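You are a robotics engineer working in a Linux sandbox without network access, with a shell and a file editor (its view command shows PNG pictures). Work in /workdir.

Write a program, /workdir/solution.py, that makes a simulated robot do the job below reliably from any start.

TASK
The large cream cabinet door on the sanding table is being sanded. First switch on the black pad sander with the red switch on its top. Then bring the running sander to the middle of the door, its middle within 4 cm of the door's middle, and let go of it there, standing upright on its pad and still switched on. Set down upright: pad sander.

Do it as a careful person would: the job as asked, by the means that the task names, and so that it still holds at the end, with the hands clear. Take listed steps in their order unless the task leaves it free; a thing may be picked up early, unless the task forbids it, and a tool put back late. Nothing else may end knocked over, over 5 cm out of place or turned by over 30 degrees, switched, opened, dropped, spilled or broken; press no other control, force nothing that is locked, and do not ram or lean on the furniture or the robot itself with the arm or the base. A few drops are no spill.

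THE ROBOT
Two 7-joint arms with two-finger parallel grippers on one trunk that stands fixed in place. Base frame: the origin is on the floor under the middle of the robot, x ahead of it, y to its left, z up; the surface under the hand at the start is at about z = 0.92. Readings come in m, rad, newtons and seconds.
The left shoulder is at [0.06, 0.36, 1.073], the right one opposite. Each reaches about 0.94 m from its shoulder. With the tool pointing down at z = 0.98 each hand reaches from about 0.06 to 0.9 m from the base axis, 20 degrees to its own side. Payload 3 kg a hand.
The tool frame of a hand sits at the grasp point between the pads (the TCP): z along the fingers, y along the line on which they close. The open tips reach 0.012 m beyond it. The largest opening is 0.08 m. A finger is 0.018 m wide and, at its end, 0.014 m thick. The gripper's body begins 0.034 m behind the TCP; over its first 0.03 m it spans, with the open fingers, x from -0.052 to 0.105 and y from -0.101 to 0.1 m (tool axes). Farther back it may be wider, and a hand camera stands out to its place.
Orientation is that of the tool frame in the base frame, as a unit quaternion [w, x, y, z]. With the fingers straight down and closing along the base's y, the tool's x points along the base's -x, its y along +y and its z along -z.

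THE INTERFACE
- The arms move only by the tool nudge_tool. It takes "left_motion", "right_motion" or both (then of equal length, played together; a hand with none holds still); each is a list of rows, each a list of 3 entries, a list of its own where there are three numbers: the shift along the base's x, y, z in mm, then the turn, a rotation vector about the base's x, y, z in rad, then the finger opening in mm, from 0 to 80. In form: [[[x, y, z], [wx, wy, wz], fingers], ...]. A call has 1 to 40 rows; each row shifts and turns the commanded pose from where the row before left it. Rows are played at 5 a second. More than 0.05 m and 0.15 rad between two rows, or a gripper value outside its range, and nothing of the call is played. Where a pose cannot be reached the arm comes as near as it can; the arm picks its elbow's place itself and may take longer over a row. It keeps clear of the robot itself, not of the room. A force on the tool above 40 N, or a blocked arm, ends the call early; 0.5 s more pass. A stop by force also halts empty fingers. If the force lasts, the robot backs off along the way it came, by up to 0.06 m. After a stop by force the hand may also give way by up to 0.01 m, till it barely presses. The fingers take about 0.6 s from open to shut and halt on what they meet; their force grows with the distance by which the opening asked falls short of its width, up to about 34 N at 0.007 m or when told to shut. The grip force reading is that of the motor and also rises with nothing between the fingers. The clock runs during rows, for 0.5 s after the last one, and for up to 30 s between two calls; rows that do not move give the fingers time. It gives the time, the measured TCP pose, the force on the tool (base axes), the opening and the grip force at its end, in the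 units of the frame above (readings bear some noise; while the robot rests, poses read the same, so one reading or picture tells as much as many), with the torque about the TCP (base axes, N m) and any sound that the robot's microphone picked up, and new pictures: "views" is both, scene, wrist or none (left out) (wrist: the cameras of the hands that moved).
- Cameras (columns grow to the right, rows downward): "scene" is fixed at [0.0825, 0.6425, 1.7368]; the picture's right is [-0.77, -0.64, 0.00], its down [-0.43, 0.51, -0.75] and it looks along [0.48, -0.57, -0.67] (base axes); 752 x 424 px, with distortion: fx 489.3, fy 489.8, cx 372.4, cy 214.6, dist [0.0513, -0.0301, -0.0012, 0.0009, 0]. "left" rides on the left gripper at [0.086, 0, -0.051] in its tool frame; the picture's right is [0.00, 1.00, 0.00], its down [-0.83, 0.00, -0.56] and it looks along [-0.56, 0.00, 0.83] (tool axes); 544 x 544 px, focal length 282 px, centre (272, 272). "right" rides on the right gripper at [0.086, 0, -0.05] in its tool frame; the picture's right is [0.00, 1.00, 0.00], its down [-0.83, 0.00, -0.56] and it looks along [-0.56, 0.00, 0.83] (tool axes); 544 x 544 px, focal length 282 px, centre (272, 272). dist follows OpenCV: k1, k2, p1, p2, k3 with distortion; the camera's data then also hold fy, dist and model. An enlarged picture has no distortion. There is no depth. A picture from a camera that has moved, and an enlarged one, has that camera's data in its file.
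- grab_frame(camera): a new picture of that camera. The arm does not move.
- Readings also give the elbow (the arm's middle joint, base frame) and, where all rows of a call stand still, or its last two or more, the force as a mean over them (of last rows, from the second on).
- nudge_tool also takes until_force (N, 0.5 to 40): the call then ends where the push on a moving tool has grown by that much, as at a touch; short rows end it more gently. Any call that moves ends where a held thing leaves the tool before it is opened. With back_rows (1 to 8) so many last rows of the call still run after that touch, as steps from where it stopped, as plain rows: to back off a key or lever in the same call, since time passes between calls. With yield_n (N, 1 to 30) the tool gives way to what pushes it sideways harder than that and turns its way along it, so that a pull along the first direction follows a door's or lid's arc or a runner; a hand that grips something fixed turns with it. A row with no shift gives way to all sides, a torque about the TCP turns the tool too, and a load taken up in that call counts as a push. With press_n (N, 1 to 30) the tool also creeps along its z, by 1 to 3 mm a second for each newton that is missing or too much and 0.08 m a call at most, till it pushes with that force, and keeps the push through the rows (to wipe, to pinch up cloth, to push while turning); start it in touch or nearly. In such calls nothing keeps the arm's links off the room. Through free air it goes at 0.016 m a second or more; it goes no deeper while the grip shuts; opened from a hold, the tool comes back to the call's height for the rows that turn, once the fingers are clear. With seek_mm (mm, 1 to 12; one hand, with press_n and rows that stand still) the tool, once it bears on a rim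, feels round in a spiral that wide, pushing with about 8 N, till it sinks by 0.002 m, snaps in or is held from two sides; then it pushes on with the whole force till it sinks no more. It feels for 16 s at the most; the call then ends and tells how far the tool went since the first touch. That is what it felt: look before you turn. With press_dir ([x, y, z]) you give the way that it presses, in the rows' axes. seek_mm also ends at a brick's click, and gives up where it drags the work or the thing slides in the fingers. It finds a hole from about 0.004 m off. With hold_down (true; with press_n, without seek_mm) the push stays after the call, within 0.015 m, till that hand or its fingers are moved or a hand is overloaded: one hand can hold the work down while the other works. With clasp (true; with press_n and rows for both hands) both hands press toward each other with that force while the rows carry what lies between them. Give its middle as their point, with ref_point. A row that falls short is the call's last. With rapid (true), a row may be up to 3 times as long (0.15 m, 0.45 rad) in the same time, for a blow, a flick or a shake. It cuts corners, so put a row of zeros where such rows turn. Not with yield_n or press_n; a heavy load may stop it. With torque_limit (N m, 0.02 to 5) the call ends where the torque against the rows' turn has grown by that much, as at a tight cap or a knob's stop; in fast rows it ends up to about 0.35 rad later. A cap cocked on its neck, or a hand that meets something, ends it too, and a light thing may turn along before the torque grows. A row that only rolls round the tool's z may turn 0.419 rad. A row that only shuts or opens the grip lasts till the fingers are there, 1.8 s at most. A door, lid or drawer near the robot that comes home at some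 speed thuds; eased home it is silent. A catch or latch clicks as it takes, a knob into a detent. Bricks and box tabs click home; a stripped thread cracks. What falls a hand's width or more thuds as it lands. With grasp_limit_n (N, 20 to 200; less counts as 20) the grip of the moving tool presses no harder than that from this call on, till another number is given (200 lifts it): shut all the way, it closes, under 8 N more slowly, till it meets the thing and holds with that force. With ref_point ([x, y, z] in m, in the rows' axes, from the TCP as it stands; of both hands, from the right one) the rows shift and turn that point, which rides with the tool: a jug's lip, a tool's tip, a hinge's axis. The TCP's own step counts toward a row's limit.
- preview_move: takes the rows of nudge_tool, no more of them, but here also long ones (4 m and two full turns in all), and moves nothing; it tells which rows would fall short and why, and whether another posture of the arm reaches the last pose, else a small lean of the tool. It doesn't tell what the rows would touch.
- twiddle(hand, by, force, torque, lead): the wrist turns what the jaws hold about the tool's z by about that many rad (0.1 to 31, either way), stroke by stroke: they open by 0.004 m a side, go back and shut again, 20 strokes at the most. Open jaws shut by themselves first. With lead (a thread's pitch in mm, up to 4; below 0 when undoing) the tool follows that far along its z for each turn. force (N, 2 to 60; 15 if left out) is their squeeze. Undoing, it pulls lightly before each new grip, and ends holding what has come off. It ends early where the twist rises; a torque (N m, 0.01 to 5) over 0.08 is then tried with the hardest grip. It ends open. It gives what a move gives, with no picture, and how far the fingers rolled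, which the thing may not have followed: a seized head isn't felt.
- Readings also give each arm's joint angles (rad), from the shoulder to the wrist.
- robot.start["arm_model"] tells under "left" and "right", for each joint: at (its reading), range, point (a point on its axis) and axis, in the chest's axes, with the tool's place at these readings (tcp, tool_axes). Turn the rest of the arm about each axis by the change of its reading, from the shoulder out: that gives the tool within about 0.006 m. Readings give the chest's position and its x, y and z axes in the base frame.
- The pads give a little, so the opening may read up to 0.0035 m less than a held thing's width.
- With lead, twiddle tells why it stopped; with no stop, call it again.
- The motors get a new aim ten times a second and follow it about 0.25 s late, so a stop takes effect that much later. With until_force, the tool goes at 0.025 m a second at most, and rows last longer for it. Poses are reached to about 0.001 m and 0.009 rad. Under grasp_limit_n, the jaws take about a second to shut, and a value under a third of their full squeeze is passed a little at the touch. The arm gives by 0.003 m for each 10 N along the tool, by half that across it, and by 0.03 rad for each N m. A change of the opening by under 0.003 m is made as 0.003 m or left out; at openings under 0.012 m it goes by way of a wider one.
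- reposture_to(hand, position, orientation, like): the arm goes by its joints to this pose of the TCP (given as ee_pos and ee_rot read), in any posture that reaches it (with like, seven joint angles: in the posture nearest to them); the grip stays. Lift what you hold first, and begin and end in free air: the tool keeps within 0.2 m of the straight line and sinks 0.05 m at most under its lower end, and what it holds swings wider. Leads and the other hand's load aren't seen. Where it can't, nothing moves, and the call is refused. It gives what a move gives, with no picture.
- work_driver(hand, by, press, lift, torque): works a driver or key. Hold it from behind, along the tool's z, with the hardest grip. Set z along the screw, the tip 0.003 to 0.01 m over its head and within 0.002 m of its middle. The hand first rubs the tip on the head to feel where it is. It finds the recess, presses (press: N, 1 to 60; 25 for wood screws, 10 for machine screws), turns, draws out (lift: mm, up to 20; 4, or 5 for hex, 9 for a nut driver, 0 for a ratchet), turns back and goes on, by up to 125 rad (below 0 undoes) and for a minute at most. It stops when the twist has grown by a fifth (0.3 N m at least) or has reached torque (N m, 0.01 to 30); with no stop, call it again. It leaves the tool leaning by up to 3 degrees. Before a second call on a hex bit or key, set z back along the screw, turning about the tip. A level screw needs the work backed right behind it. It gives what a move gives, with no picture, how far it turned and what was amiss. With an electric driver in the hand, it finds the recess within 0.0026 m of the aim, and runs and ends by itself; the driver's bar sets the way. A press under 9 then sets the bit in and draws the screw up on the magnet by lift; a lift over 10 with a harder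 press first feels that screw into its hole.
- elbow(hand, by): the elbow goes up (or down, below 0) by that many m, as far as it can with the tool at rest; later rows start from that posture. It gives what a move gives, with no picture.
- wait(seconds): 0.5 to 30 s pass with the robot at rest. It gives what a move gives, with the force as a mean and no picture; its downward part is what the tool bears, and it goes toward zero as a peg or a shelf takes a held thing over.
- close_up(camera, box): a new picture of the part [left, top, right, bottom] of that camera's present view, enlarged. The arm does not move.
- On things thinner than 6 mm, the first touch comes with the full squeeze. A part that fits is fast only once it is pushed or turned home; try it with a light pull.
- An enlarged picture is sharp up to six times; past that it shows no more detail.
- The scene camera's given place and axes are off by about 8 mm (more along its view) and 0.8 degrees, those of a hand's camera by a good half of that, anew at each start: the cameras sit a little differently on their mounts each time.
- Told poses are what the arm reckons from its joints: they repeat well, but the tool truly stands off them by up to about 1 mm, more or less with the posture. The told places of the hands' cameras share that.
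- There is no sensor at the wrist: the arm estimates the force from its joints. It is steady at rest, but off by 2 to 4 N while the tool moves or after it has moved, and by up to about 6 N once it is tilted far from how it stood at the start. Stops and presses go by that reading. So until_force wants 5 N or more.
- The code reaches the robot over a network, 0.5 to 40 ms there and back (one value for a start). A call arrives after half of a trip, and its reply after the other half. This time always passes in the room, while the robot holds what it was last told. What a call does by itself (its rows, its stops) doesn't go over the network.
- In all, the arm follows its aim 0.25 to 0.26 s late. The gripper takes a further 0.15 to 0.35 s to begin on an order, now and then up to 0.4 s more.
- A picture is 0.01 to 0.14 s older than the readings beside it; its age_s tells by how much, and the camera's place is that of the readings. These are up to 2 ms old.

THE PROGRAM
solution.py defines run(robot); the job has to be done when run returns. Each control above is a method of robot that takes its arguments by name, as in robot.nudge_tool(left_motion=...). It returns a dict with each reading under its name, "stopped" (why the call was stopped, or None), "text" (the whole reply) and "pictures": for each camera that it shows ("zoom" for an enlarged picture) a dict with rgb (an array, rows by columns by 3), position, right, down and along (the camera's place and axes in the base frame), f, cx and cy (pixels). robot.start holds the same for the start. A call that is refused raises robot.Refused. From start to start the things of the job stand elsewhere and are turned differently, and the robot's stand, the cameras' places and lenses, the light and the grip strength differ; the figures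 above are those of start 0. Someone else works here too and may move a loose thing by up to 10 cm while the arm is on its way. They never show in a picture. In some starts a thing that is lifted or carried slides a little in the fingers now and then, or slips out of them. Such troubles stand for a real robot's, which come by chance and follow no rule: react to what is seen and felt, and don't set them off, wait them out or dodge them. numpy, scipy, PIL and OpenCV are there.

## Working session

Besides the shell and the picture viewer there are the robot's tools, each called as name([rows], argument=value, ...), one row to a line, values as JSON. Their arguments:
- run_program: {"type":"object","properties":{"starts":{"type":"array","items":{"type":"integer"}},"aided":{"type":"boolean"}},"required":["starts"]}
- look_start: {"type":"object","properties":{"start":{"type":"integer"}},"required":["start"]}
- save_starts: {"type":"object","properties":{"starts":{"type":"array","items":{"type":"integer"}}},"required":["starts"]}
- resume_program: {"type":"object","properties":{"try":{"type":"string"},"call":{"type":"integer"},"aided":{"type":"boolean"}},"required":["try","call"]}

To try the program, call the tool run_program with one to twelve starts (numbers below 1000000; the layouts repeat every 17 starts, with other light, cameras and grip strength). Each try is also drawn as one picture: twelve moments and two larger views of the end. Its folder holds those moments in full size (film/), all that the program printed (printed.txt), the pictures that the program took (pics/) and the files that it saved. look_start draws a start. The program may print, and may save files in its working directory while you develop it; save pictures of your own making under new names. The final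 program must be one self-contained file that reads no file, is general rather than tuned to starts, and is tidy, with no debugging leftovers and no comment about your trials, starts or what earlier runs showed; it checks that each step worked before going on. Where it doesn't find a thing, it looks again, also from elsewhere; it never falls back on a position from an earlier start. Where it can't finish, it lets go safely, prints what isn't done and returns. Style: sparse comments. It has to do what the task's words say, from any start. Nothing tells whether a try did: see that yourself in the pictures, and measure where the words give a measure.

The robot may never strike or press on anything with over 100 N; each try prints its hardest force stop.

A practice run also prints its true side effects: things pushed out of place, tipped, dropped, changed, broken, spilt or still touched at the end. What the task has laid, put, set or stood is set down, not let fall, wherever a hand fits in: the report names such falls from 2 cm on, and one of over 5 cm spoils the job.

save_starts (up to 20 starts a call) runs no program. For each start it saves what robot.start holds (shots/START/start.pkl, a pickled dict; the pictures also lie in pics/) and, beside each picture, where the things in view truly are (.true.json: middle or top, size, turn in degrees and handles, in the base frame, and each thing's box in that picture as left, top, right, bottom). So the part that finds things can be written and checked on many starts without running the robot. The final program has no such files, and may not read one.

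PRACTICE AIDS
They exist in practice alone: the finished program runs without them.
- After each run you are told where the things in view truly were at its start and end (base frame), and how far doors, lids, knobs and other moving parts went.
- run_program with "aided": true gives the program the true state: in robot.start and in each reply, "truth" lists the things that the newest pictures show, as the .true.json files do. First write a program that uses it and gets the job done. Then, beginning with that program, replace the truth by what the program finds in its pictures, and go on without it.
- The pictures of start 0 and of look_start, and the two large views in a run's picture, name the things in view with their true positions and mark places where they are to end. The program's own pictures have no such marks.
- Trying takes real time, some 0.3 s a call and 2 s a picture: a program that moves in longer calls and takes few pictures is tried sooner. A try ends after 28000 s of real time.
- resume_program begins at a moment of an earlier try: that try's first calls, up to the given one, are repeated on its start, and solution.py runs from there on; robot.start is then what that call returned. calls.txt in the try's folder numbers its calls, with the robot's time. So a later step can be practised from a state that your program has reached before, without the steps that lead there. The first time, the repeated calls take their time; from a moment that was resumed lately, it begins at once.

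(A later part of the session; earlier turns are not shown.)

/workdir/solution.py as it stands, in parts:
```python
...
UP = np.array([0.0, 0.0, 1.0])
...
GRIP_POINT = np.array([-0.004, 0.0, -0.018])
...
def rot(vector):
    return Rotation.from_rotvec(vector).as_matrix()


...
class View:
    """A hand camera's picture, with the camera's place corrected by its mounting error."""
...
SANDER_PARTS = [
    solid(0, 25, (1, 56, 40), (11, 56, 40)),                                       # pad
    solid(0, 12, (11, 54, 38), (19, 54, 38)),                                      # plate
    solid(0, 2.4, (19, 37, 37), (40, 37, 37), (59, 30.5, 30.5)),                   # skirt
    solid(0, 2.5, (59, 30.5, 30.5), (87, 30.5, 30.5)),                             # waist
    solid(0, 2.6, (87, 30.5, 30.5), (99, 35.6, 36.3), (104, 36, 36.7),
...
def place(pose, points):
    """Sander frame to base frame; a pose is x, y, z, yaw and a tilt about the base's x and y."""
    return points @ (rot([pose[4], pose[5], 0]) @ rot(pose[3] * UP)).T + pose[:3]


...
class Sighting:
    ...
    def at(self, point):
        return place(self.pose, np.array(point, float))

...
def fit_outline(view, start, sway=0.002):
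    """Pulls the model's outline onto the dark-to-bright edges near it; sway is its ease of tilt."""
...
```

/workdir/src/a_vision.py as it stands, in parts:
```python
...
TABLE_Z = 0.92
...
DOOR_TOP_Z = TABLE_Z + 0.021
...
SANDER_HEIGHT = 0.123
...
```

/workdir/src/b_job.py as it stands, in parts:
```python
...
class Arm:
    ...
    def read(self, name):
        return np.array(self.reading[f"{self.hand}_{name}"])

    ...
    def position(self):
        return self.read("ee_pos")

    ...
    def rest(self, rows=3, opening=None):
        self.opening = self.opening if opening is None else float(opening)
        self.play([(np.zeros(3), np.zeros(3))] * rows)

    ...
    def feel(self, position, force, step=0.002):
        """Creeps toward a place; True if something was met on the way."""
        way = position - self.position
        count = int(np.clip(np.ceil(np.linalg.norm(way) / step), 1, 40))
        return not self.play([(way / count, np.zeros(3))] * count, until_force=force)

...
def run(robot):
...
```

```bash
cd /workdir; ls; cat build.sh; cat src/a_vision.py
```

```text
__pycache__
build.sh
pics
runs
shots
solution.py
src
start0
tmp
#!/bin/bash
cd /workdir
if [ "$1" = final ]; then cat src/a_vision.py src/b_job.py | grep -v '# DBG' > solution.py; else cat src/a_vision.py src/b_job.py > solution.py; fi
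python3 -m py_compile solution.py && wc -l solution.py
"""Switch the pad sander on, then stand it, running, in the middle of the cabinet door."""
from dataclasses import dataclass

import cv2
import numpy as np
from scipy.ndimage import map_coordinates
from scipy.optimize import least_squares
from scipy.spatial.transform import Rotation

UP = np.array([0.0, 0.0, 1.0])
TABLE_Z = 0.92
DOOR_SIZE = np.array([0.735, 0.362])
DOOR_TOP_Z = TABLE_Z + 0.021
PANEL_Z = TABLE_Z + 0.016

# Sander frame: origin on top of the head, x the way the switch slides on, z up.
SANDER_HEIGHT = 0.123
SANDER_MIDDLE = np.array([-0.017, 0.0, -0.062])
SWITCH_OFF = np.array([-0.0065, 0.0, 0.0035])
SWITCH_TRAVEL = 0.010
SWITCH_WIDTH = 0.017
SWITCH_HEIGHT = 0.007
BEHIND_SWITCH = -0.027      # middle of the gap between switch and battery
GRIP_POINT = np.array([-0.004, 0.0, -0.018])
HEAD_WIDTH = 0.0725

FINGER_TIP = 0.012
FINGER_WIDTH = 0.018
OPEN = 80.0
MAX_STRETCH = 0.705         # shoulder to wrist, a little short of the straight arm


class Setback(Exception):
    """A step did not go as planned; the job goes on from a fresh look."""


class Stuck(Exception):
    """The job cannot be carried on."""


def rot(vector):
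    return Rotation.from_rotvec(vector).as_matrix()


def wrap(angle):
    return (angle + np.pi) % (2 * np.pi) - np.pi


# ---------------------------------------------------------------- cameras

class View:
    """A hand camera's picture, with the camera's place corrected by its mounting error."""

    def __init__(self, picture, mount):
        self.rgb = picture["rgb"]
        self.green = cv2.GaussianBlur(self.rgb[..., 1].astype(np.float32), (0, 0), 0.8)
        self.f = picture["f"]
        self.centre = np.array([picture["cx"], picture["cy"]]) - 0.5
        self.axes = np.column_stack([picture[k] for k in ("right", "down", "along")])
        self.position = np.array(picture["position"]) + self.axes @ mount

    def project(self, points):
        local = (points - self.position) @ self.axes
        return self.f * local[..., :2] / np.maximum(local[..., 2:], 1e-3) + self.centre

    def ray(self, pixel):
        return self.axes @ np.append((pixel - self.centre) / self.f, 1.0)

    def clear(self, pixels):
        """Which pixels lie inside the picture and away from the open fingers."""
        u, v = np.moveaxis((pixels - self.centre) / self.f, -1, 0)
        inside = np.all((pixels > 4) & (pixels < np.array(self.rgb.shape[1::-1]) - 5), axis=-1)
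        return inside & ((v < 0.3) | ((abs(u) < 0.33) & (v < 0.7)))


def sample(image, pixels):
    return map_coordinates(image, [pixels[..., 1], pixels[..., 0]], order=1, mode="nearest")


# ---------------------------------------------------------------- the sander

def solid(x, squareness, *levels):
    """A convex part, from levels of (height over the pad's sole, half length, half width) in mm."""
    t = np.linspace(0, 2 * np.pi, 32, endpoint=False)
    u, v = (np.sign(w) * abs(w) ** (2 / squareness) for w in (np.cos(t), np.sin(t)))
    points = np.vstack([np.column_stack([x + a * u, b * v, z + 0 * t]) for z, a, b in levels])
    return points / 1000 - SANDER_HEIGHT * UP


SANDER_PARTS = [
    solid(0, 25, (1, 56, 40), (11, 56, 40)),                                       # pad
    solid(0, 12, (11, 54, 38), (19, 54, 38)),                                      # plate
    solid(0, 2.4, (19, 37, 37), (40, 37, 37), (59, 30.5, 30.5)),                   # skirt
    solid(0, 2.5, (59, 30.5, 30.5), (87, 30.5, 30.5)),                             # waist
    solid(0, 2.6, (87, 30.5, 30.5), (99, 35.6, 36.3), (104, 36, 36.7),
          (114, 33.6, 34.2), (118.5, 29.5, 30), (123, 13.5, 13.5)),                # head
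    solid(-65, 16, (97, 24, 30), (100, 25, 31), (127, 25, 31), (131, 21, 27)),     # battery
    solid(-57, 12, (86.5, 32, 26.7), (97, 32, 26.7)),                              # battery shoe
    solid(-56, 12, (32, 26, 4), (39, 27, 11), (48, 27, 11), (55, 27, 4)),          # dust port
]


def place(pose, points):
    """Sander frame to base frame; a pose is x, y, z, yaw and a tilt about the base's x and y."""
    return points @ (rot([pose[4], pose[5], 0]) @ rot(pose[3] * UP)).T + pose[:3]


@dataclass
class Sighting:
    view: View
    pose: np.ndarray
    match: float            # share of the model's outline that lies on an edge
    slide: float = None     # how far the switch stands from off, where that could be seen

    def at(self, point):
        return place(self.pose, np.array(point, float))

    @property
    def head(self):
        return self.pose[:3]

    @property
    def yaw(self):
        return self.pose[3]

    @property
    def tilt(self):
        return np.hypot(*self.pose[4:])

    @property
    def switched_on(self):
        return self.slide is not None and self.slide > 0.8 * SWITCH_TRAVEL


def silhouette(view, pose):
    """The model's mask in the picture, and the hull of each part as points and pixels."""
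    mask = np.zeros(view.rgb.shape[:2], np.uint8)
    hulls = []
    for part in SANDER_PARTS:
        pixels = np.clip(view.project(place(pose, part)), -4000, 4000)
        order = cv2.convexHull(pixels.astype(np.float32), returnPoints=False)[:, 0]
        cv2.fillConvexPoly(mask, np.round(16 * pixels[order]).astype(np.int32), 1, shift=4)
        order = np.append(order, order[0])
        hulls.append((part[order], pixels[order]))
    return mask, hulls


def outline(view, pose):
    """Model points on the outline, and their outward directions in the picture."""
    mask, hulls = silhouette(view, pose)
    points, normals = [], []
    for corners, pixels in hulls:
        sides = np.diff(pixels, axis=0)
        lengths = np.linalg.norm(sides, axis=1)
        run = np.append(0, np.cumsum(lengths))
        along = np.arange(0, run[-1], 2.5)
        i = np.searchsorted(run, along, side="right") - 1
        share = ((along - run[i]) / lengths[i])[:, None]
        points.append(corners[i] + share * (corners[i + 1] - corners[i]))
        normals.append(sides[i, ::-1] * [1, -1] / lengths[i, None])
    points, normals = np.vstack(points), np.vstack(normals)
    outside = view.project(place(pose, points)) + 2.5 * normals
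    keep = view.clear(outside) & (sample(mask.astype(np.float32), outside) < 0.2)
    return points[keep], normals[keep]


def fit_outline(view, start, sway=0.002):
    """Pulls the model's outline onto the dark-to-bright edges near it; sway is its ease of tilt."""
    pose = np.array(start, float)
    pixels_per_m = view.f / np.linalg.norm(pose[:3] - view.position)
    slack = np.array([0.02, 0.02, 0.01, 0.3, sway, sway])
    for reach in (0.012, 0.010, 0.007, 0.005, 0.003, 0.002):
        points, normals = outline(view, pose)
        steps = np.arange(-2 - reach * pixels_per_m, 2 + reach * pixels_per_m, 0.25)
        across = normals[:, None]
        probes = view.project(place(pose, points))[:, None] + steps[:, None] * across
        deep, inner, outer = (sample(view.green, probes + k * across) for k in (-3, -1, 1))
        rise = (outer - inner) * (deep < 0.7 * outer)
        found = rise.max(axis=1) > 15
        if found.sum() < 30:
            return Sighting(view, pose, 0.0)
        edges = probes[np.arange(len(probes)), rise.argmax(axis=1)]

        def gaps(p):
            return np.sum((view.project(place(p, points)) - edges) * normals, axis=1)[found]

        pose = least_squares(lambda p: np.append(gaps(p), (p - start) / slack), pose, x_scale=slack,
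                             loss="soft_l1", max_nfev=12).x
    return Sighting(view, pose, np.sum(abs(gaps(pose)) < 1 + 0.0006 * pixels_per_m) / len(found))


def red_spots(view):
    """Middles and areas of the bright red patches."""
    rgb = cv2.GaussianBlur(view.rgb, (0, 0), 0.7).astype(np.float32)
    redness = rgb[..., 0] - rgb[..., 1:].max(axis=2)
    mask = (redness > 0.38 * rgb[..., 0]) & (redness > 25)
    _, _, stats, middles = cv2.connectedComponentsWithStats(mask.astype(np.uint8))
    return zip(middles[1:], stats[1:, cv2.CC_STAT_AREA])


def switch_places(view, height):
    """Where red patches of the switch's size on a dark ground would lie at that height."""
    turn = np.linspace(0, 2 * np.pi, 24, endpoint=False)
    circle = np.column_stack([np.cos(turn), np.sin(turn)])
    places = []
    for pixel, area in red_spots(view):
        ray = view.ray(pixel)
        if area < 12 or ray[2] > -0.4 * np.linalg.norm(ray):
            continue
        depth = (height - view.position[2]) / ray[2]
        size = view.f * SWITCH_WIDTH / depth
        ground = np.median(sample(view.green, pixel + 0.95 * size * circle))
        darkness = ground / sample(view.rgb[..., 0].astype(np.float32), pixel[None])[0]
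        if 0.55 < np.sqrt(area) / size < 1.6 and darkness < 0.7:
            places.append((darkness, view.position + depth * ray))
    return [spot for _, spot in sorted(places, key=lambda item: item[0])]


def read_switch(seen):
    off = seen.at(SWITCH_OFF)
    for spot in switch_places(seen.view, off[2]):
        along, aside, _ = rot(-seen.yaw * UP) @ (spot - off)
        if abs(aside) < 0.005 and abs(along - SWITCH_TRAVEL / 2) < 0.010:
            return along
    return None


def find_sander(view, expected=None):
    """The sander standing on its pad, or None."""
    def guesses():
        if expected is not None:
            yield np.append(expected[:4], [0, 0])
        dark = np.where(view.green < 0.5 * np.percentile(view.green, 75), 1, -2)
        for spot in switch_places(view, PANEL_Z + SANDER_HEIGHT + SWITCH_OFF[2])[:3]:
            poses = [np.array([*(spot - SWITCH_OFF[2] * UP), yaw, 0, 0])
                     for yaw in np.linspace(-np.pi, np.pi, 36, endpoint=False)]
            yield from sorted(poses, key=lambda p: -dark[silhouette(view, p)[0] > 0].sum())[:4]

    best = None
    for guess in guesses():
        seen = fit_outline(view, guess)
        if seen.match < 0.8:
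            seen = max(seen, fit_outline(view, seen.pose, sway=0.03), key=lambda s: s.match)
        if best is None or seen.match > best.match:
            best = seen
        if best.match > 0.8:
            break
    if best is None or best.match < 0.6:
        return None
    best.slide = read_switch(best)
    return best


def mounting_error(sightings):
    """The camera shift under which all sightings agree, and the worst disagreement left."""
    matrix = np.vstack([np.hstack([-s.view.axes, np.eye(3)]) for s in sightings])
    heads = np.concatenate([s.head for s in sightings])
    damping = 0.1 * np.eye(3, 6)
    x = np.linalg.lstsq(np.vstack([matrix, damping]), np.append(heads, np.zeros(3)), rcond=None)[0]
    return x[:3], np.linalg.norm((matrix @ x - heads).reshape(-1, 3), axis=1).max()


# ---------------------------------------------------------------- the door

def plain_and_bright(green):
    """Marks the cells of a top view that are light and have none of the table's holes near."""
    shade = np.log(cv2.GaussianBlur(green, (0, 0), 0.5) + 10)
    filled = [cv2.morphologyEx(shade, cv2.MORPH_CLOSE, np.ones(k)) for k in ((1, 5), (5, 1))]
    holes = cv2.dilate(np.minimum(*filled) - shade, np.ones((7, 7)))
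    return (holes < 0.04) & (green > 0.6 * np.percentile(green[green > 0], 90))


def find_door(view, sander):
    """The middle of a plain light rectangle of the door's size with four edges, or None."""
    cell, cells, band = 0.004, 360, 6
    size = np.round(DOOR_SIZE / cell).astype(int)
    ticks = (np.arange(cells) - (cells - 1) / 2) * cell
    grid = np.stack(np.meshgrid(ticks, ticks, [0.0], indexing="ij"), axis=-1)[:, :, 0]
    origin = np.array([0.65, view.position[1], DOOR_TOP_Z])
    pixels = view.project(origin + grid).astype(np.float32)
    top = cv2.remap(view.rgb.astype(np.float32), pixels, None, cv2.INTER_LINEAR)
    shown = view.clear(pixels)
    if sander is not None:
        hidden = cv2.remap(silhouette(view, sander.pose)[0], pixels, None, cv2.INTER_NEAREST)
        shown &= cv2.dilate(hidden, np.ones((7, 7))) == 0
    if not shown.any():
        return None
    red, green, blue = np.moveaxis(np.log(top + 10), -1, 0)
    layers = np.dstack([red, 2 * (red + green - 2 * blue), plain_and_bright(top[..., 1]), shown])
    layers = (layers * shown[..., None]).astype(np.float32)

    def box_mean(flat, rows, columns):
        sums = cv2.blur(flat, (columns, rows), borderType=cv2.BORDER_CONSTANT)
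        return sums[..., :3] / (sums[..., 3:] + 1e-6), sums[..., 3]

    best, middle = 0.0, None
    for angle in np.radians(np.arange(0, 180, 1.5)):
        turned = grid @ rot(angle * UP).T
        flat = cv2.remap(layers, (turned[..., 1::-1] / cell + (cells - 1) / 2).astype(np.float32),
                         None, cv2.INTER_LINEAR)
        inside, share = box_mean(flat, *(size - band))
        plain = inside[..., 2] * (share > 0.75)
        if plain.max() < 0.85:
            continue
        sides = []
        for axis, box in enumerate([(band, size[1]), (size[0], band)]):
            mean, share = box_mean(flat, *box)
            step = np.roll(mean, band // 2, axis) - np.roll(mean, -band // 2, axis)
            share = np.minimum(np.roll(share, band // 2, axis), np.roll(share, -band // 2, axis))
            step = np.tanh(3 * np.hypot(step[..., 0], step[..., 1])) * (share > 0.4)
            sides += [np.roll(step, way * (size[axis] // 2), axis) for way in (-1, 1)]
        score = np.prod(sides, axis=0) * plain ** 20 * (plain > 0.85) * (np.min(sides, axis=0) > 0.35)
        i = np.unravel_index(score.argmax(), score.shape)
        if score[i] > best:
            best, middle = score[i], origin + turned[i]
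            global dbg; dbg=(round(np.degrees(angle)),round(float(plain[i]),2),[round(float(s[i]),2) for s in sides])  # DBG
    return middle
```

```bash
cd /workdir; cat src/b_job.py
```

```text
# ---------------------------------------------------------------- the arms

def tool_axes(attitude):
    """An attitude is a lean about the base's x and y, and the yaw of the tool that points down."""
    return rot([*attitude[:2], 0]) @ rot(attitude[2] * UP) @ np.diag([-1.0, 1.0, -1.0])


def drawn_back(position, attitude, distance):
    return position - distance * tool_axes(attitude)[:, 2]


class Arm:
    def __init__(self, robot, hand):
        self.robot, self.hand, self.reading = robot, hand, robot.start
        self.side = 1 if hand == "left" else -1
        self.shoulder = np.add(robot.start["chest position"], robot.start["arm_model"][hand]["point"][0])
        self.middle_yaw = -1.1 * self.side      # about the middle of the last joint's range
        self.opening = OPEN
        self.mount = np.zeros(3)
        self.calibrated = False
        self.free_force = None                  # vertical force reading before a load; None if empty

    def read(self, name):
        return np.array(self.reading[f"{self.hand}_{name}"])

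    @property
    def position(self):
        return self.read("ee_pos")

    @property
    def axes(self):
        return Rotation.from_quat(np.roll(self.read("ee_rot"), -1)).as_matrix()

    @property
    def attitude(self):
        x, _, z = self.axes.T
        lean = np.cross(z, UP)
        lean = lean / np.sinc(np.arccos(np.clip(-z[2], -1, 1)) / np.pi)
        x = rot(-lean) @ x
        return np.array([*lean[:2], np.arctan2(-x[1], -x[0])])

    @property
    def load(self):
        return self.free_force - self.read("contact_force")[2]

    def unwound(self, attitude):
        return np.array([*attitude[:2], self.middle_yaw + wrap(attitude[2] - self.middle_yaw)])

    def stretch(self, position, attitude):
        z = tool_axes(attitude)[:, 2]
        span = position - 0.207 * z - self.shoulder
        return np.hypot(np.linalg.norm(np.cross(span, z)) - 0.088, span @ z)

    def reaches(self, position, attitude):
        twist = abs(wrap(attitude[2] - self.middle_yaw))
        return twist < 2.2 and self.stretch(position, attitude) < MAX_STRETCH

    def lean_back(self, point):
        """The axis about which the wrist leans from above this point toward its shoulder."""
        axis = np.cross(point - self.shoulder, UP)
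        return axis / np.linalg.norm(axis)

    def play(self, rows, **options):
        rows = [[(1000 * np.array(shift)).tolist(), np.array(turn).tolist(), self.opening]
                for shift, turn in rows]
        self.reading = self.robot.nudge_tool(**{f"{self.hand}_motion": rows}, **options)
        if self.reading["stopped"]: print("      stop:", self.reading["t"], self.reading["stopped"][:150], self.read("contact_force"), self.read("gripper_width"))  # DBG
        return not self.reading["stopped"]

    def rest(self, rows=3, opening=None):
        self.opening = self.opening if opening is None else float(opening)
        self.play([(np.zeros(3), np.zeros(3))] * rows)

    def glide(self, position, attitude=None, speed=0.16):
        """One eased straight move; False if it was stopped."""
        start, first = self.position, self.unwound(self.attitude)
        last = first if attitude is None else self.unwound(attitude)
        count = max(np.linalg.norm(position - start) * 5 / speed, np.linalg.norm(last - first) / 0.085)
        t = np.linspace(0, 1, int(np.clip(np.ceil(count), 2, 72)) + 1)
        shares = t * t * (3 - 2 * t)
        turns = [tool_axes(first + s * (last - first)) for s in shares]
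        rows = [((position - start) * share, Rotation.from_matrix(b @ a.T).as_rotvec())
                for share, a, b in zip(np.diff(shares), turns, turns[1:])]
        rows.append((np.zeros(3), np.zeros(3)))
        return all(self.play(rows[i:i + 40]) for i in range(0, len(rows), 40))

    def go(self, position, attitude=None, speed=0.16, within=0.01):
        for _ in range(3):
            if not self.glide(position, attitude, speed):
                raise Setback(f"the {self.hand} arm was stopped on its way")
            if np.linalg.norm(self.position - position) < within:
                return
        if np.linalg.norm(self.position - position) > within + 0.002:
            raise Setback(f"the {self.hand} arm fell short")

    def feel(self, position, force, step=0.002):
        """Creeps toward a place; True if something was met on the way."""
        way = position - self.position
        count = int(np.clip(np.ceil(np.linalg.norm(way) / step), 1, 40))
        return not self.play([(way / count, np.zeros(3))] * count, until_force=force)

    def view(self):
        picture = self.robot.grab_frame(camera=self.hand)["pictures"][self.hand]
        return View(picture, self.mount)

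    def set_down(self):
        """Lowers what the hand holds until the surface bears it, and opens the fingers."""
        floor = TABLE_Z + SANDER_HEIGHT + GRIP_POINT[2] - 0.005
        self.feel(np.append(self.position[:2], floor), 6, step=0.0015)
        for _ in range(8):
            self.rest()
            print("      load", self.load.round(1), self.position)  # DBG
            if self.load < 1.5 or self.position[2] < floor:
                break
            self.glide(self.position - np.clip(0.0003 * self.load, 0.0015, 0.003) * UP)
        self.rest(6, OPEN)
        self.free_force = None

    def withdraw(self):
        """Lets go of any load and takes the hand up, clear of the sander."""
        if self.free_force is not None:
            self.set_down()
        clear = DOOR_TOP_Z + SANDER_HEIGHT + 0.045
        attitude = self.attitude
        rise = (clear - self.position[2]) / -self.axes[2, 2]
        if rise > 0.002:
            self.glide(drawn_back(self.position, attitude, rise), speed=0.05)
        self.opening = OPEN

    def park(self):
        spot = np.array([0.40, 0.42 * self.side, 1.35])
        if np.linalg.norm(self.position - spot) > 0.03:
            self.withdraw()
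            self.go(spot, np.zeros(3), within=0.03)


# ---------------------------------------------------------------- the job

class Job:
    ROUNDS = 12
    GOAL_RADIUS = 0.02

    def __init__(self, robot):
        self.left, self.right = self.arms = Arm(robot, "left"), Arm(robot, "right")
        views = [View(robot.start["pictures"][arm.hand], arm.mount) for arm in self.arms]
        sightings = [find_sander(view) for view in views]
        readable = [seen for seen in sightings if seen and seen.slide is not None]
        self.sander = max(readable, key=lambda seen: seen.match, default=None)
        self.door = find_door(views[1], sightings[1])
        self.running = False

    def do(self):
        for attempt in range(self.ROUNDS + 1):
            try:
                if attempt or self.sander is None or self.sander.switched_on:
                    self.survey()
                    if self.finished():
                        return
                if attempt == self.ROUNDS:
                    break
                if self.running:
                    self.carry()
                else:
                    self.switch_on()
            except Setback as setback:
                print(f"Looking again: {setback}.")
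                self.withdraw()
        raise Stuck("too many attempts came to nothing")

    def withdraw(self):
        for arm in self.arms:
            arm.withdraw()

    def use(self, arm):
        (self.right if arm is self.left else self.left).park()
        arm.withdraw()

    def way_to_goal(self):
        return (self.door - self.sander.at(SANDER_MIDDLE)) * [1, 1, 0]

    def finished(self):
        near = np.linalg.norm(self.way_to_goal()) < self.GOAL_RADIUS
        return self.running and near and self.sander.tilt < 0.1

    # ---- looking

    def viewpoints(self):
        if self.door is not None:
            yield self.right, self.door[:2] - [0.22, 0]
        for x in (0.42, 0.34, 0.50):
            for arm, y in ((self.right, -0.12), (self.right, -0.32), (self.left, 0.1), (self.left, 0.32)):
                yield arm, (x, y)

    def survey(self):
        """Finds the door, the sander and the state of its switch anew, from above."""
        sander = door = None
        for arm, (x, y) in self.viewpoints():
            spot, level = np.array([max(x, 0.34), y, 1.40]), np.zeros(3)
            while not arm.reaches(spot, level):
                spot += 0.02 * (arm.shoulder - spot) * [1, 0.3, 0.2]
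            self.use(arm)
            arm.go(spot, level)
            view = arm.view()
            seen = find_sander(view)
            middle = find_door(view, seen)
            if seen and seen.slide is not None:
                sander = seen
            if middle is not None:
                door = middle
            show("survey", arm, seen); print("      door", middle, middle is not None and dbg)  # DBG
            if sander and door is not None:
                self.sander, self.door, self.running = sander, door, sander.switched_on
                return
        raise Stuck("the door is not to be seen" if sander else "no standing sander is to be seen")

    def look(self, arm, leeway):
        """A new sighting, which has to show the sander about where it last was."""
        seen = find_sander(arm.view(), self.sander.pose)
        show("look", arm, seen)  # DBG
        if seen is None:
            raise Setback("the sander is not where it was")
        shift = np.linalg.norm(seen.head - self.sander.head)
        turn = abs(wrap(seen.yaw - self.sander.yaw))
        self.sander = seen
        if shift > leeway or turn > 0.12:
            raise Setback("the sander has moved")
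        return shift

    def calibrate(self, arm, yaw):
        """Finds the hand camera's mounting error from views around the sander that end at this yaw."""
        yaw = arm.unwound([0, 0, yaw])[2]
        head, back = self.sander.head, arm.lean_back(self.sander.head)
        swing = -np.sign(yaw) if abs(yaw) > 0.8 else -arm.side
        sightings = []
        for turn, sideways in ((1.5, 0.3), (1.5, -0.3), (0.7, 0.0), (0.0, 0.0)):
            for lean in np.arange(0.0, 0.9, 0.05):
                leaning = lean * back + sideways * np.cross(UP, back)
                attitude = np.array([*leaning[:2], yaw + swing * turn])
                spot = drawn_back(head, attitude, 0.1)
                if arm.reaches(spot, attitude):
                    break
            arm.go(spot, attitude)
            self.look(arm, 0.035)
            sightings.append(self.sander)
        error, misfit = mounting_error(sightings)
        print("      mount", (1000 * error).round(1), round(1000 * misfit, 1))  # DBG
        if misfit > 0.003:
            raise Setback("the views of the sander disagree")
        arm.mount = arm.mount + error
        arm.calibrated = True
        self.sander.pose[:3] += self.sander.view.axes @ error

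    def approach(self, arm, point, attitude, distance):
        """Stands the hand off a point of the sander, and checks in a picture that it is still there."""
        relative_yaw = attitude[2] - self.sander.yaw
        self.use(arm)
        if arm.calibrated:
            arm.go(drawn_back(self.sander.at(point), attitude, distance + 0.03), attitude, within=0.04)
            self.look(arm, 0.03)
        else:
            self.calibrate(arm, attitude[2])
        for _ in range(3):
            attitude = np.array([*attitude[:2], self.sander.yaw + relative_yaw])
            arm.go(drawn_back(self.sander.at(point), attitude, distance), attitude, speed=0.1)
            if self.look(arm, 0.02) < 0.004:
                return attitude
        raise Setback("the sander does not stay put")

    # ---- the switch

    def plan_push(self):
        spot = self.sander.at(SWITCH_OFF)
        for lean in (0.0, 0.1, 0.2, 0.3):
            for arm in sorted(self.arms, key=lambda arm: np.linalg.norm(arm.shoulder - spot)):
                yaw = min(self.sander.yaw, self.sander.yaw + np.pi,
                          key=lambda yaw: abs(wrap(yaw - arm.middle_yaw)))
                attitude = np.array([*(lean * arm.lean_back(spot))[:2], yaw])
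                if arm.reaches(drawn_back(spot, attitude, 0.05), attitude):
                    return arm, attitude
        raise Stuck("the switch is out of reach")

    def switch_on(self):
        """Slides the switch forward from behind with the shut fingers."""
        slide = np.clip(self.sander.slide, 0, SWITCH_TRAVEL)
        above = np.array([SWITCH_OFF[0] + slide, 0, SWITCH_HEIGHT + FINGER_TIP])
        arm, attitude = self.plan_push()
        attitude = self.approach(arm, above, attitude, 0.04)
        seen = self.sander
        top = seen.at(above)

        # A light touch on the switch's top tells its height.
        arm.rest(4, 0)
        arm.go(top + 0.009 * UP, attitude, speed=0.05, within=0.0015)
        if not arm.feel(top - 0.006 * UP, 6, step=0.001):
            raise Setback("the fingers did not meet the switch")
        offset = (arm.position[2] - top[2]) * UP
        print("      touch", arm.position, (1000 * offset[2]).round(1))  # DBG

        def level_with_switch(x):
            return seen.at([x, 0, above[2] - 0.0045]) + offset

        behind = level_with_switch(BEHIND_SWITCH + slide / 2)
        arm.go(arm.position + 0.005 * UP, speed=0.03)
        arm.go(behind + 0.010 * UP, attitude, speed=0.03, within=0.001)
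        arm.feel(behind, 6, step=0.0015)
        if arm.position[2] > behind[2] + 0.002:
            raise Setback("the fingers did not get in behind the switch")
        home = SWITCH_OFF[0] + SWITCH_TRAVEL - (SWITCH_WIDTH + FINGER_WIDTH) / 2
        arm.feel(level_with_switch(home + 0.0045), 12)
        print("      pushed", arm.position, arm.read("contact_force"))  # DBG
        arm.go(level_with_switch(home) + 0.008 * UP, speed=0.03)

    # ---- the carry

    def grips(self):
        """Ways to take the head across its width, the straightest first."""
        ahead, across, _ = rot(self.sander.yaw * UP).T
        spot = self.sander.head
        for roll in (0.0, 0.1, 0.2):
            for pitch in (0.25, 0.38, 0.5, 0.12, 0.0):
                for turn in (np.pi, 0.0):
                    for arm in (self.right, self.left):
                        lean = pitch * across + roll * np.sign(ahead @ arm.lean_back(spot)) * ahead
                        yield roll, arm, np.array([*lean[:2], self.sander.yaw + turn])

    def plan_carry(self):
        """A grip and the shift to make with it: all the way, or as far as one hand gets."""
        start, way = self.sander.at(GRIP_POINT), self.way_to_goal()
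        plans = []
        for roll, arm, attitude in self.grips():
            share = 0.0
            for part in np.linspace(0, 1, 21):
                if not arm.reaches(drawn_back(start + part * way, attitude, 0.06), attitude):
                    break
                share = part
            if share == 1 or share * np.linalg.norm(way) > 0.04:
                plans.append((roll, -share, arm, attitude))
        if not plans:
            raise Stuck("the sander or the door's middle is out of reach")
        _, share, arm, attitude = min(plans, key=lambda plan: plan[:2])
        return arm, attitude, -share * way

    def carry(self):
        arm, attitude, shift = self.plan_carry()
        print("   carry", arm.hand, attitude.round(2), shift.round(3))  # DBG
        target = self.sander.at(SANDER_MIDDLE) + shift
        attitude = self.approach(arm, GRIP_POINT, attitude, 0.07)
        grip = self.sander.at(GRIP_POINT)
        arm.go(drawn_back(grip, attitude, 0.045), attitude, speed=0.05, within=0.001)
        arm.feel(grip, 7, step=0.003)
        if np.linalg.norm(arm.position - grip) > 0.005:
            raise Setback("the fingers did not get round the head")

        # Asking for a little less than the head's width gives the full squeeze, yet spares the switch.
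        arm.rest(7, 1000 * HEAD_WIDTH - 10)
        arm.free_force = arm.read("contact_force")[2]
        print("      grip", arm.position, arm.read("gripper_width"), arm.read("grip_force"), arm.read("contact_force"))  # DBG
        self.check_hold(arm, "the fingers did not close on the head")
        sole = self.sander.head[2] - SANDER_HEIGHT
        lifted = arm.position + max(DOOR_TOP_Z - sole + 0.011, 0.012) * UP
        goal = lifted + (target - self.sander.at(SANDER_MIDDLE)) * [1, 1, 0]
        arm.go(lifted, attitude, speed=0.02)
        arm.rest()
        print("      lifted", arm.position, arm.load.round(1), arm.read("gripper_width"))  # DBG
        self.check_hold(arm, "the sander did not come up with the hand", weight=4)
        arm.go(goal, attitude, speed=0.07)
        print("      carried", arm.position, arm.load.round(1), arm.read("gripper_width")); arm.view()  # DBG
        self.check_hold(arm, "the sander has slipped")
        arm.withdraw()

    @staticmethod
    def check_hold(arm, complaint, weight=-np.inf):
        if abs(arm.read("gripper_width") - HEAD_WIDTH) > 0.006 or arm.load < weight:
            raise Setback(complaint)


def show(tag, arm, seen):  # DBG
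    print("  ", tag, arm.hand, arm.reading["t"], seen and f"{(1000 * seen.head).round(1)} {np.degrees(seen.pose[3:]).round(1)} m {seen.match:.2f} slide {seen.slide and round(1000 * seen.slide, 1)}")  # DBG
# DBG
# DBG
def run(robot):
    job = Job(robot)
    try:
        job.do()
        print("Done: the sander stands in the middle of the door, switched on.")
    except (Stuck, robot.Refused) as reason:
        job.withdraw()
        undone = "" if job.running else "switching the sander on, and "
        print(f"Not done: {undone}standing it in the middle of the door ({reason}).")
```

```bash
cd /workdir; ls runs; cat runs/008_start14/printed.txt; cat runs/008_start14/calls.txt; ls runs/008_start14/pics runs/008_start14/film
```

```text
002_start3
003_start3
004_start3
005_start3
006_start1
006_start4
006_start5
006_start7
008_start14
008_start2
   look left 7.1 [ 755.5  178.  1045.4] [-90.2   0.   -0. ] m 0.96 slide 0.6
   look left 9.6 [ 753.2  169.5 1047.5] [-89.8  -0.1  -0. ] m 0.94 slide -0.1
   look left 12.6 [ 745.6  168.  1045.4] [-90.4  -0.6  -0.7] m 0.91 slide 0.0
   look left 15.2 [ 736.9  169.5 1045.7] [-90.3  -0.6   0.7] m 0.83 slide -0.3
      mount [  6.3  -1.5 -18.1] 0.4
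   look left 16.4 [ 741.4  179.6 1060.1] [-91.6  -0.4  -2.9] m 0.77 slide -1.4
      stop: 24.1 stopped in row 15 (left hand): the force on the tool changed by as much as was asked; the commanded pose now lies on the row's line, as far along as t [-0.5  1.5  0.3] 0.0
      touch [0.7407 0.1862 1.0783] -0.7
      pushed [0.7411 0.1905 1.0743] [ 0.5  3.8 -0.6]
   survey right 41.2 [ 750.1  180.5 1052. ] [-89.2   0.   -0.1] m 0.95 slide 10.0
      door [ 0.776  -0.0458  0.941 ] (90, 0.97, [0.8, 0.88, 0.86, 0.85])
   carry left [ 0.    0.   -1.56] [ 0.01  -0.097 -0.   ]
   look left 50.5 [ 742.8  177.7 1060.3] [-90.7  -0.5  -0.1] m 0.87 slide 9.6
   look left 51.7 [ 743.2  178.2 1060.6] [-90.5  -0.5  -0. ] m 0.93 slide 9.6
      grip [0.7437 0.1818 1.0431] 0.0724 30.8 [-0.9 -0.6 -0.4]
      lifted [0.7441 0.1825 1.0574] 9.7 0.0724
      stop: 63.9 stopped in row 8 (left hand): the held thing left the tool; the commanded pose is now the measured one [ 0.5 -1.5 -1.8] 0.0621
Looking again: the left arm was stopped on its way.
      stop: 68.4 stopped in row 20 (left hand): the force on the tool changed by as much as was asked; the commanded pose now lies on the row's line, as far along as t [-0.6 -1.4  0.7] 0.0619
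      load -0.5 [0.7604 0.0869 1.0327]
   survey right 81.5 [ 768.7   54.4 1051.2] [-90.3  -0.   -0. ] m 0.93 slide 9.8
      door [ 0.776  -0.0469  0.941 ] (90, 0.96, [0.82, 0.88, 0.86, 0.86])
   carry right [ 0.5  -0.    1.56] [ 0.007 -0.118 -0.   ]
   look right 85.8 [ 765.    54.8 1055. ] [-91.2  -0.1  -0. ] m 0.92 slide 10.5
   look right 88.2 [ 766.6   51.9 1056.4] [-91.    0.    0.2] m 0.97 slide 10.5
   look right 91.4 [ 763.6   57.  1056.3] [-91.2  -0.   -0.3] m 0.87 slide 11.0
   look right 94.0 [ 760.4   58.6 1055.2] [-91.1   0.   -0.3] m 0.91 slide 10.4
      mount [ 0.  -1.3 -8. ] 0.6
   look right 96.0 [ 758.7   51.  1059.4] [-91.4   0.5  -0.7] m 0.89 slide None
      grip [0.7589 0.0562 1.0417] 0.0724 31.1 [-2.2 -1.4  1.3]
      lifted [0.7589 0.0557 1.0563] 12.1 0.0724
      carried [ 0.7755 -0.0598  1.0589] 7.5 0.0724
      stop: 109.8 stopped in row 4 (right hand): the force on the tool changed by as much as was asked; the commanded pose now lies on the row's line, as far along as t [ 0.1 -2.8 -7.5] 0.0724
      load 10.6 [ 0.7756 -0.0595  1.0589]
      load 0.5 [ 0.7758 -0.0601  1.0587]
   survey right 123.7 [ 784.2  -89.1 1055.8] [-90.6   0.    0. ] m 0.98 slide 10.8
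      door [ 0.772      -0.04804347  0.941     ] (90, 0.98, [0.83, 0.87, 0.87, 0.8])
   carry right [ 0.25 -0.    1.56] [-0.012  0.024 -0.   ]
   look right 129.7 [ 778.6  -90.2 1059.7] [-90.9   0.2  -0.6] m 0.94 slide 10.8
   look right 130.9 [ 778.7  -90.7 1059.9] [-90.9   0.3  -0.6] m 0.93 slide 10.0
      grip [ 0.7784 -0.0856  1.042 ] 0.0725 31.1 [-1.9 -1.6  1.6]
      lifted [ 0.7787 -0.0857  1.0568] 10.5 0.0725
      carried [ 0.7706 -0.0602  1.0565] 9.6 0.0725
      stop: 145.3 stopped in row 14 (right hand): the force on the tool changed by as much as was asked; the commanded pose now lies on the row's line, as far along as  [-0.1 -0.1 -6.5] 0.0725
      load 8.9 [ 0.771  -0.0599  1.0422]
      load 1.4 [ 0.7705 -0.0601  1.042 ]
   survey right 159.6 [ 775.8  -63.1 1056.9] [-90.7   0.    0. ] m 0.97 slide 10.2
      door [ 0.772      -0.04876557  0.941     ] (90, 0.96, [0.81, 0.88, 0.88, 0.8])
Done: the sander stands in the middle of the door, switched on.
1 3.8 s nudge_tool
2 7.1 s nudge_tool
3 7.1 s grab_frame
4 9.6 s nudge_tool
5 9.6 s grab_frame
6 12.6 s nudge_tool
7 12.6 s grab_frame
8 15.2 s nudge_tool
9 15.2 s grab_frame
10 16.4 s nudge_tool
11 16.4 s grab_frame
12 19.2 s nudge_tool
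13 20.7 s nudge_tool
14 24.1 s nudge_tool
15 25.2 s nudge_tool
16 26.7 s nudge_tool
17 28.7 s nudge_tool
18 31.0 s nudge_tool
19 32.1 s nudge_tool
20 33.4 s nudge_tool
21 37.9 s nudge_tool
22 41.2 s nudge_tool
23 41.2 s grab_frame
24 46.0 s nudge_tool
25 50.5 s nudge_tool
26 50.5 s grab_frame
27 51.7 s nudge_tool
28 51.8 s grab_frame
29 53.2 s nudge_tool
30 56.9 s nudge_tool
31 59.2 s nudge_tool
32 60.7 s nudge_tool
33 61.8 s nudge_tool
34 63.9 s nudge_tool
35 68.4 s nudge_tool
36 69.5 s nudge_tool
37 71.4 s nudge_tool
38 73.7 s nudge_tool
39 78.2 s nudge_tool
40 81.5 s nudge_tool
41 81.5 s grab_frame
42 85.8 s nudge_tool
43 85.8 s grab_frame
44 88.2 s nudge_tool
45 88.2 s grab_frame
46 91.4 s nudge_tool
47 91.4 s grab_frame
48 94.0 s nudge_tool
49 94.1 s grab_frame
50 96.0 s nudge_tool
51 96.1 s grab_frame
52 97.5 s nudge_tool
53 101.0 s nudge_tool
54 103.3 s nudge_tool
55 104.8 s nudge_tool
56 106.0 s nudge_tool
57 108.5 s nudge_tool
58 108.5 s grab_frame
59 109.8 s nudge_tool
60 111.0 s nudge_tool
61 112.1 s nudge_tool
62 113.2 s nudge_tool
63 115.9 s nudge_tool
64 117.9 s nudge_tool
65 119.0 s nudge_tool
66 123.7 s nudge_tool
67 123.7 s grab_frame
68 129.7 s nudge_tool
69 129.7 s grab_frame
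70 130.9 s nudge_tool
71 130.9 s grab_frame
72 132.4 s nudge_tool
73 135.9 s nudge_tool
74 138.2 s nudge_tool
75 139.7 s nudge_tool
76 140.8 s nudge_tool
77 141.9 s nudge_tool
78 142.0 s grab_frame
79 145.3 s nudge_tool
80 146.4 s nudge_tool
81 147.5 s nudge_tool
82 148.6 s nudge_tool
83 151.8 s nudge_tool
84 153.9 s nudge_tool
85 155.0 s nudge_tool
86 159.6 s nudge_tool
87 159.6 s grab_frame
runs/008_start14/film:
00_0s.png
01_13s.png
02_25s.png
03_46s.png
04_57s.png
05_69s.png
06_86s.png
07_97s.png
08_110s.png
09_131s.png
10_146s.png
11_160s.png

runs/008_start14/pics:
000_left.json
000_left.png
000_right.json
000_right.png
000_scene.json
000_scene.png
004_left.json
004_left.png
006_left.json
006_left.png
009_left.json
009_left.png
011_left.json
011_left.png
013_left.json
013_left.png
029_right.json
029_right.png
033_left.json
033_left.png
036_left.json
036_left.png
053_right.json
053_right.png
056_right.json
056_right.png
058_right.json
058_right.png
061_right.json
061_right.png
063_right.json
063_right.png
065_right.json
065_right.png
074_right.json
074_right.png
086_right.json
086_right.png
088_right.json
088_right.png
091_right.json
091_right.png
099_right.json
099_right.png
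110_right.json
110_right.png
```

```bash
cd /workdir; python3 -c "
from PIL import Image
ims=[Image.open(f'runs/008_start14/pics/{n}_right.png') for n in ('065','074','086','099')]
W=Image.new('RGB',(1088,1088))
for i,im in enumerate(ims): W.paste(im,((i%2)*544,(i//2)*544))
W.save('tmp/m.png')"; ls runs/008_start14
```

```text
calls.txt
film
film.png
pics
printed.txt
solution.py
```

View /workdir/tmp/m.png

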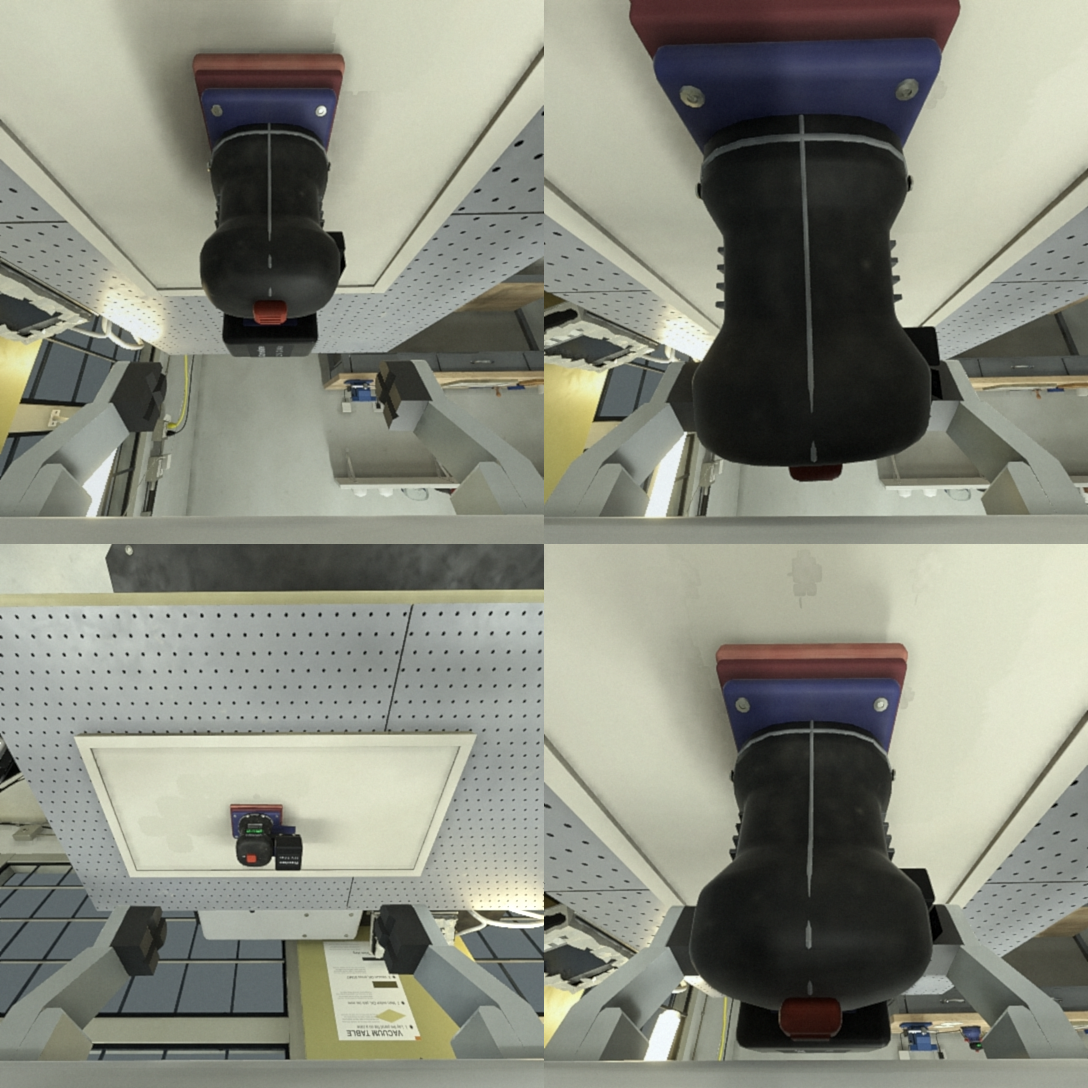

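View /workdir/runs/008_start14/film/08_110s.png

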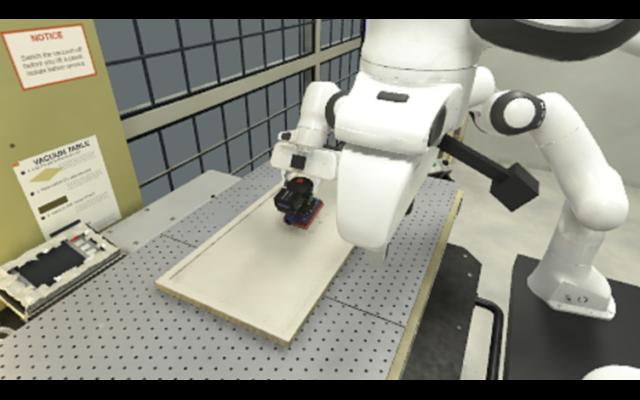

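```bash
cd /workdir; cat > tmp/inhand.py <<'E'
import sys, json, numpy as np, cv2
sys.path.insert(0,'/workdir')
from solution import *
from PIL import Image
def load(p):
    d=json.load(open(p+'.json')); d['rgb']=np.array(Image.open(p+'.png').convert('RGB')); return d
for n,tcp in (('074',[0.7755,-0.0598,1.0589]),('099',[0.7706,-0.0602,1.0565])):
    pic=load(f'runs/008_start14/pics/{n}_right')
    v=View(pic,np.array([0,-0.0013,-0.008]))
    for pitch in (0,0.1,0.2,0.3,0.4):
        R=rot([-pitch,0,0])@rot(np.radians(-91)*UP)
        pose=np.array([*(np.array(tcp)-R@GRIP_POINT),np.radians(-91),-pitch,0])
        s=fit_outline(v,pose,sway=0.2); s=fit_outline(v,s.pose,sway=0.2)
        print(n,pitch,(1000*(s.at(GRIP_POINT)-tcp)).round(1),np.degrees(s.pose[3:]).round(1),round(s.match,2), 'lowest',place(s.pose,SANDER_PARTS[0])[:,2].min().round(4))
E
python3 tmp/inhand.py; cat runs/008_start14/pics/074_right.json | head -30
```

```text
074 0 [ 1.   2.7 -6.6] [-90.9 -15.5  -1.4] 0.59 lowest 0.9372
074 0.1 [ 0.9  2.6 -6.6] [-90.9 -15.5  -1.4] 0.59 lowest 0.9372
074 0.2 [ 0.9  2.6 -6.6] [-90.9 -15.5  -1.4] 0.59 lowest 0.9373
074 0.3 [ 1.   2.7 -6.6] [-90.9 -15.5  -1.4] 0.6 lowest 0.9372
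074 0.4 [ 1.   2.6 -6.7] [-90.9 -15.5  -1.4] 0.6 lowest 0.9372
099 0 [ 0.9 -1.3  0.3] [-90.7   0.1   0.1] 0.93 lowest 0.9526
099 0.1 [ 0.8 -1.3  0.3] [-90.7   0.2   0.1] 0.92 lowest 0.9526
099 0.2 [ 0.9 -1.3  0.3] [-90.7   0.1   0.1] 0.92 lowest 0.9526
099 0.3 [ 0.9 -1.3  0.3] [-90.7   0.2   0.1] 0.93 lowest 0.9526
099 0.4 [ 0.9 -1.3  0.3] [-90.7   0.2   0.1] 0.93 lowest 0.9526
{"position": [0.7735, -0.1595, 1.0603], "right": [-0.9998, 0.0166, 0.0113], "down": [0.0176, 0.4472, 0.8943], "along": [0.0098, 0.8943, -0.4474], "f": 282.3, "cx": 272.0, "cy": 272.0, "age_s": 0.039}
```

```bash
cd /workdir; python3 - <<'E'
p='src/b_job.py'; s=open(p).read()
s=s.replace('''        floor = TABLE_Z + SANDER_HEIGHT + GRIP_POINT[2] - 0.005
        self.feel(np.append(self.position[:2], floor), 6, step=0.0015)
        for _ in range(8):
            self.rest()
            print("      load", self.load.round(1), self.position)  # DBG
''','''        floor = TABLE_Z + SANDER_HEIGHT + GRIP_POINT[2] - 0.005
        self.rest()
        if self.load > 4:
            self.feel(np.append(self.position[:2], floor), 6, step=0.0015)
        for _ in range(8):
            self.rest()
            print("      load", self.load.round(1), self.position[2])  # DBG
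''')
s=s.replace('''max(DOOR_TOP_Z - sole + 0.011, 0.012)''','''max(DOOR_TOP_Z - sole + 0.007, 0.011)''')
s=s.replace('''arm.read("grip_force"), arm.read("contact_force"))  # DBG''','''arm.read("grip_force"), arm.read("torque"))  # DBG''')
s=s.replace('''print("      lifted", arm.position, arm.load.round(1), arm.read("gripper_width"))''','''print("      lifted", arm.position[2], arm.load.round(1), arm.read("gripper_width"), arm.read("torque"))''')
s=s.replace('''self.reading["stopped"][:150]''','''self.reading["stopped"][11:70]''')
# keep the run's tail short: long log to file
s=s.replace('''def run(robot):
''','''def run(robot):
    global print; import builtins; log = open("log.txt", "w"); print = lambda *a: (builtins.print(*a, file=log, flush=True), str(a[0]).startswith(" ") or builtins.print(*a))  # DBG
''')
open(p,'w').write(s)
E
./build.sh
```

```text
711 solution.py
```

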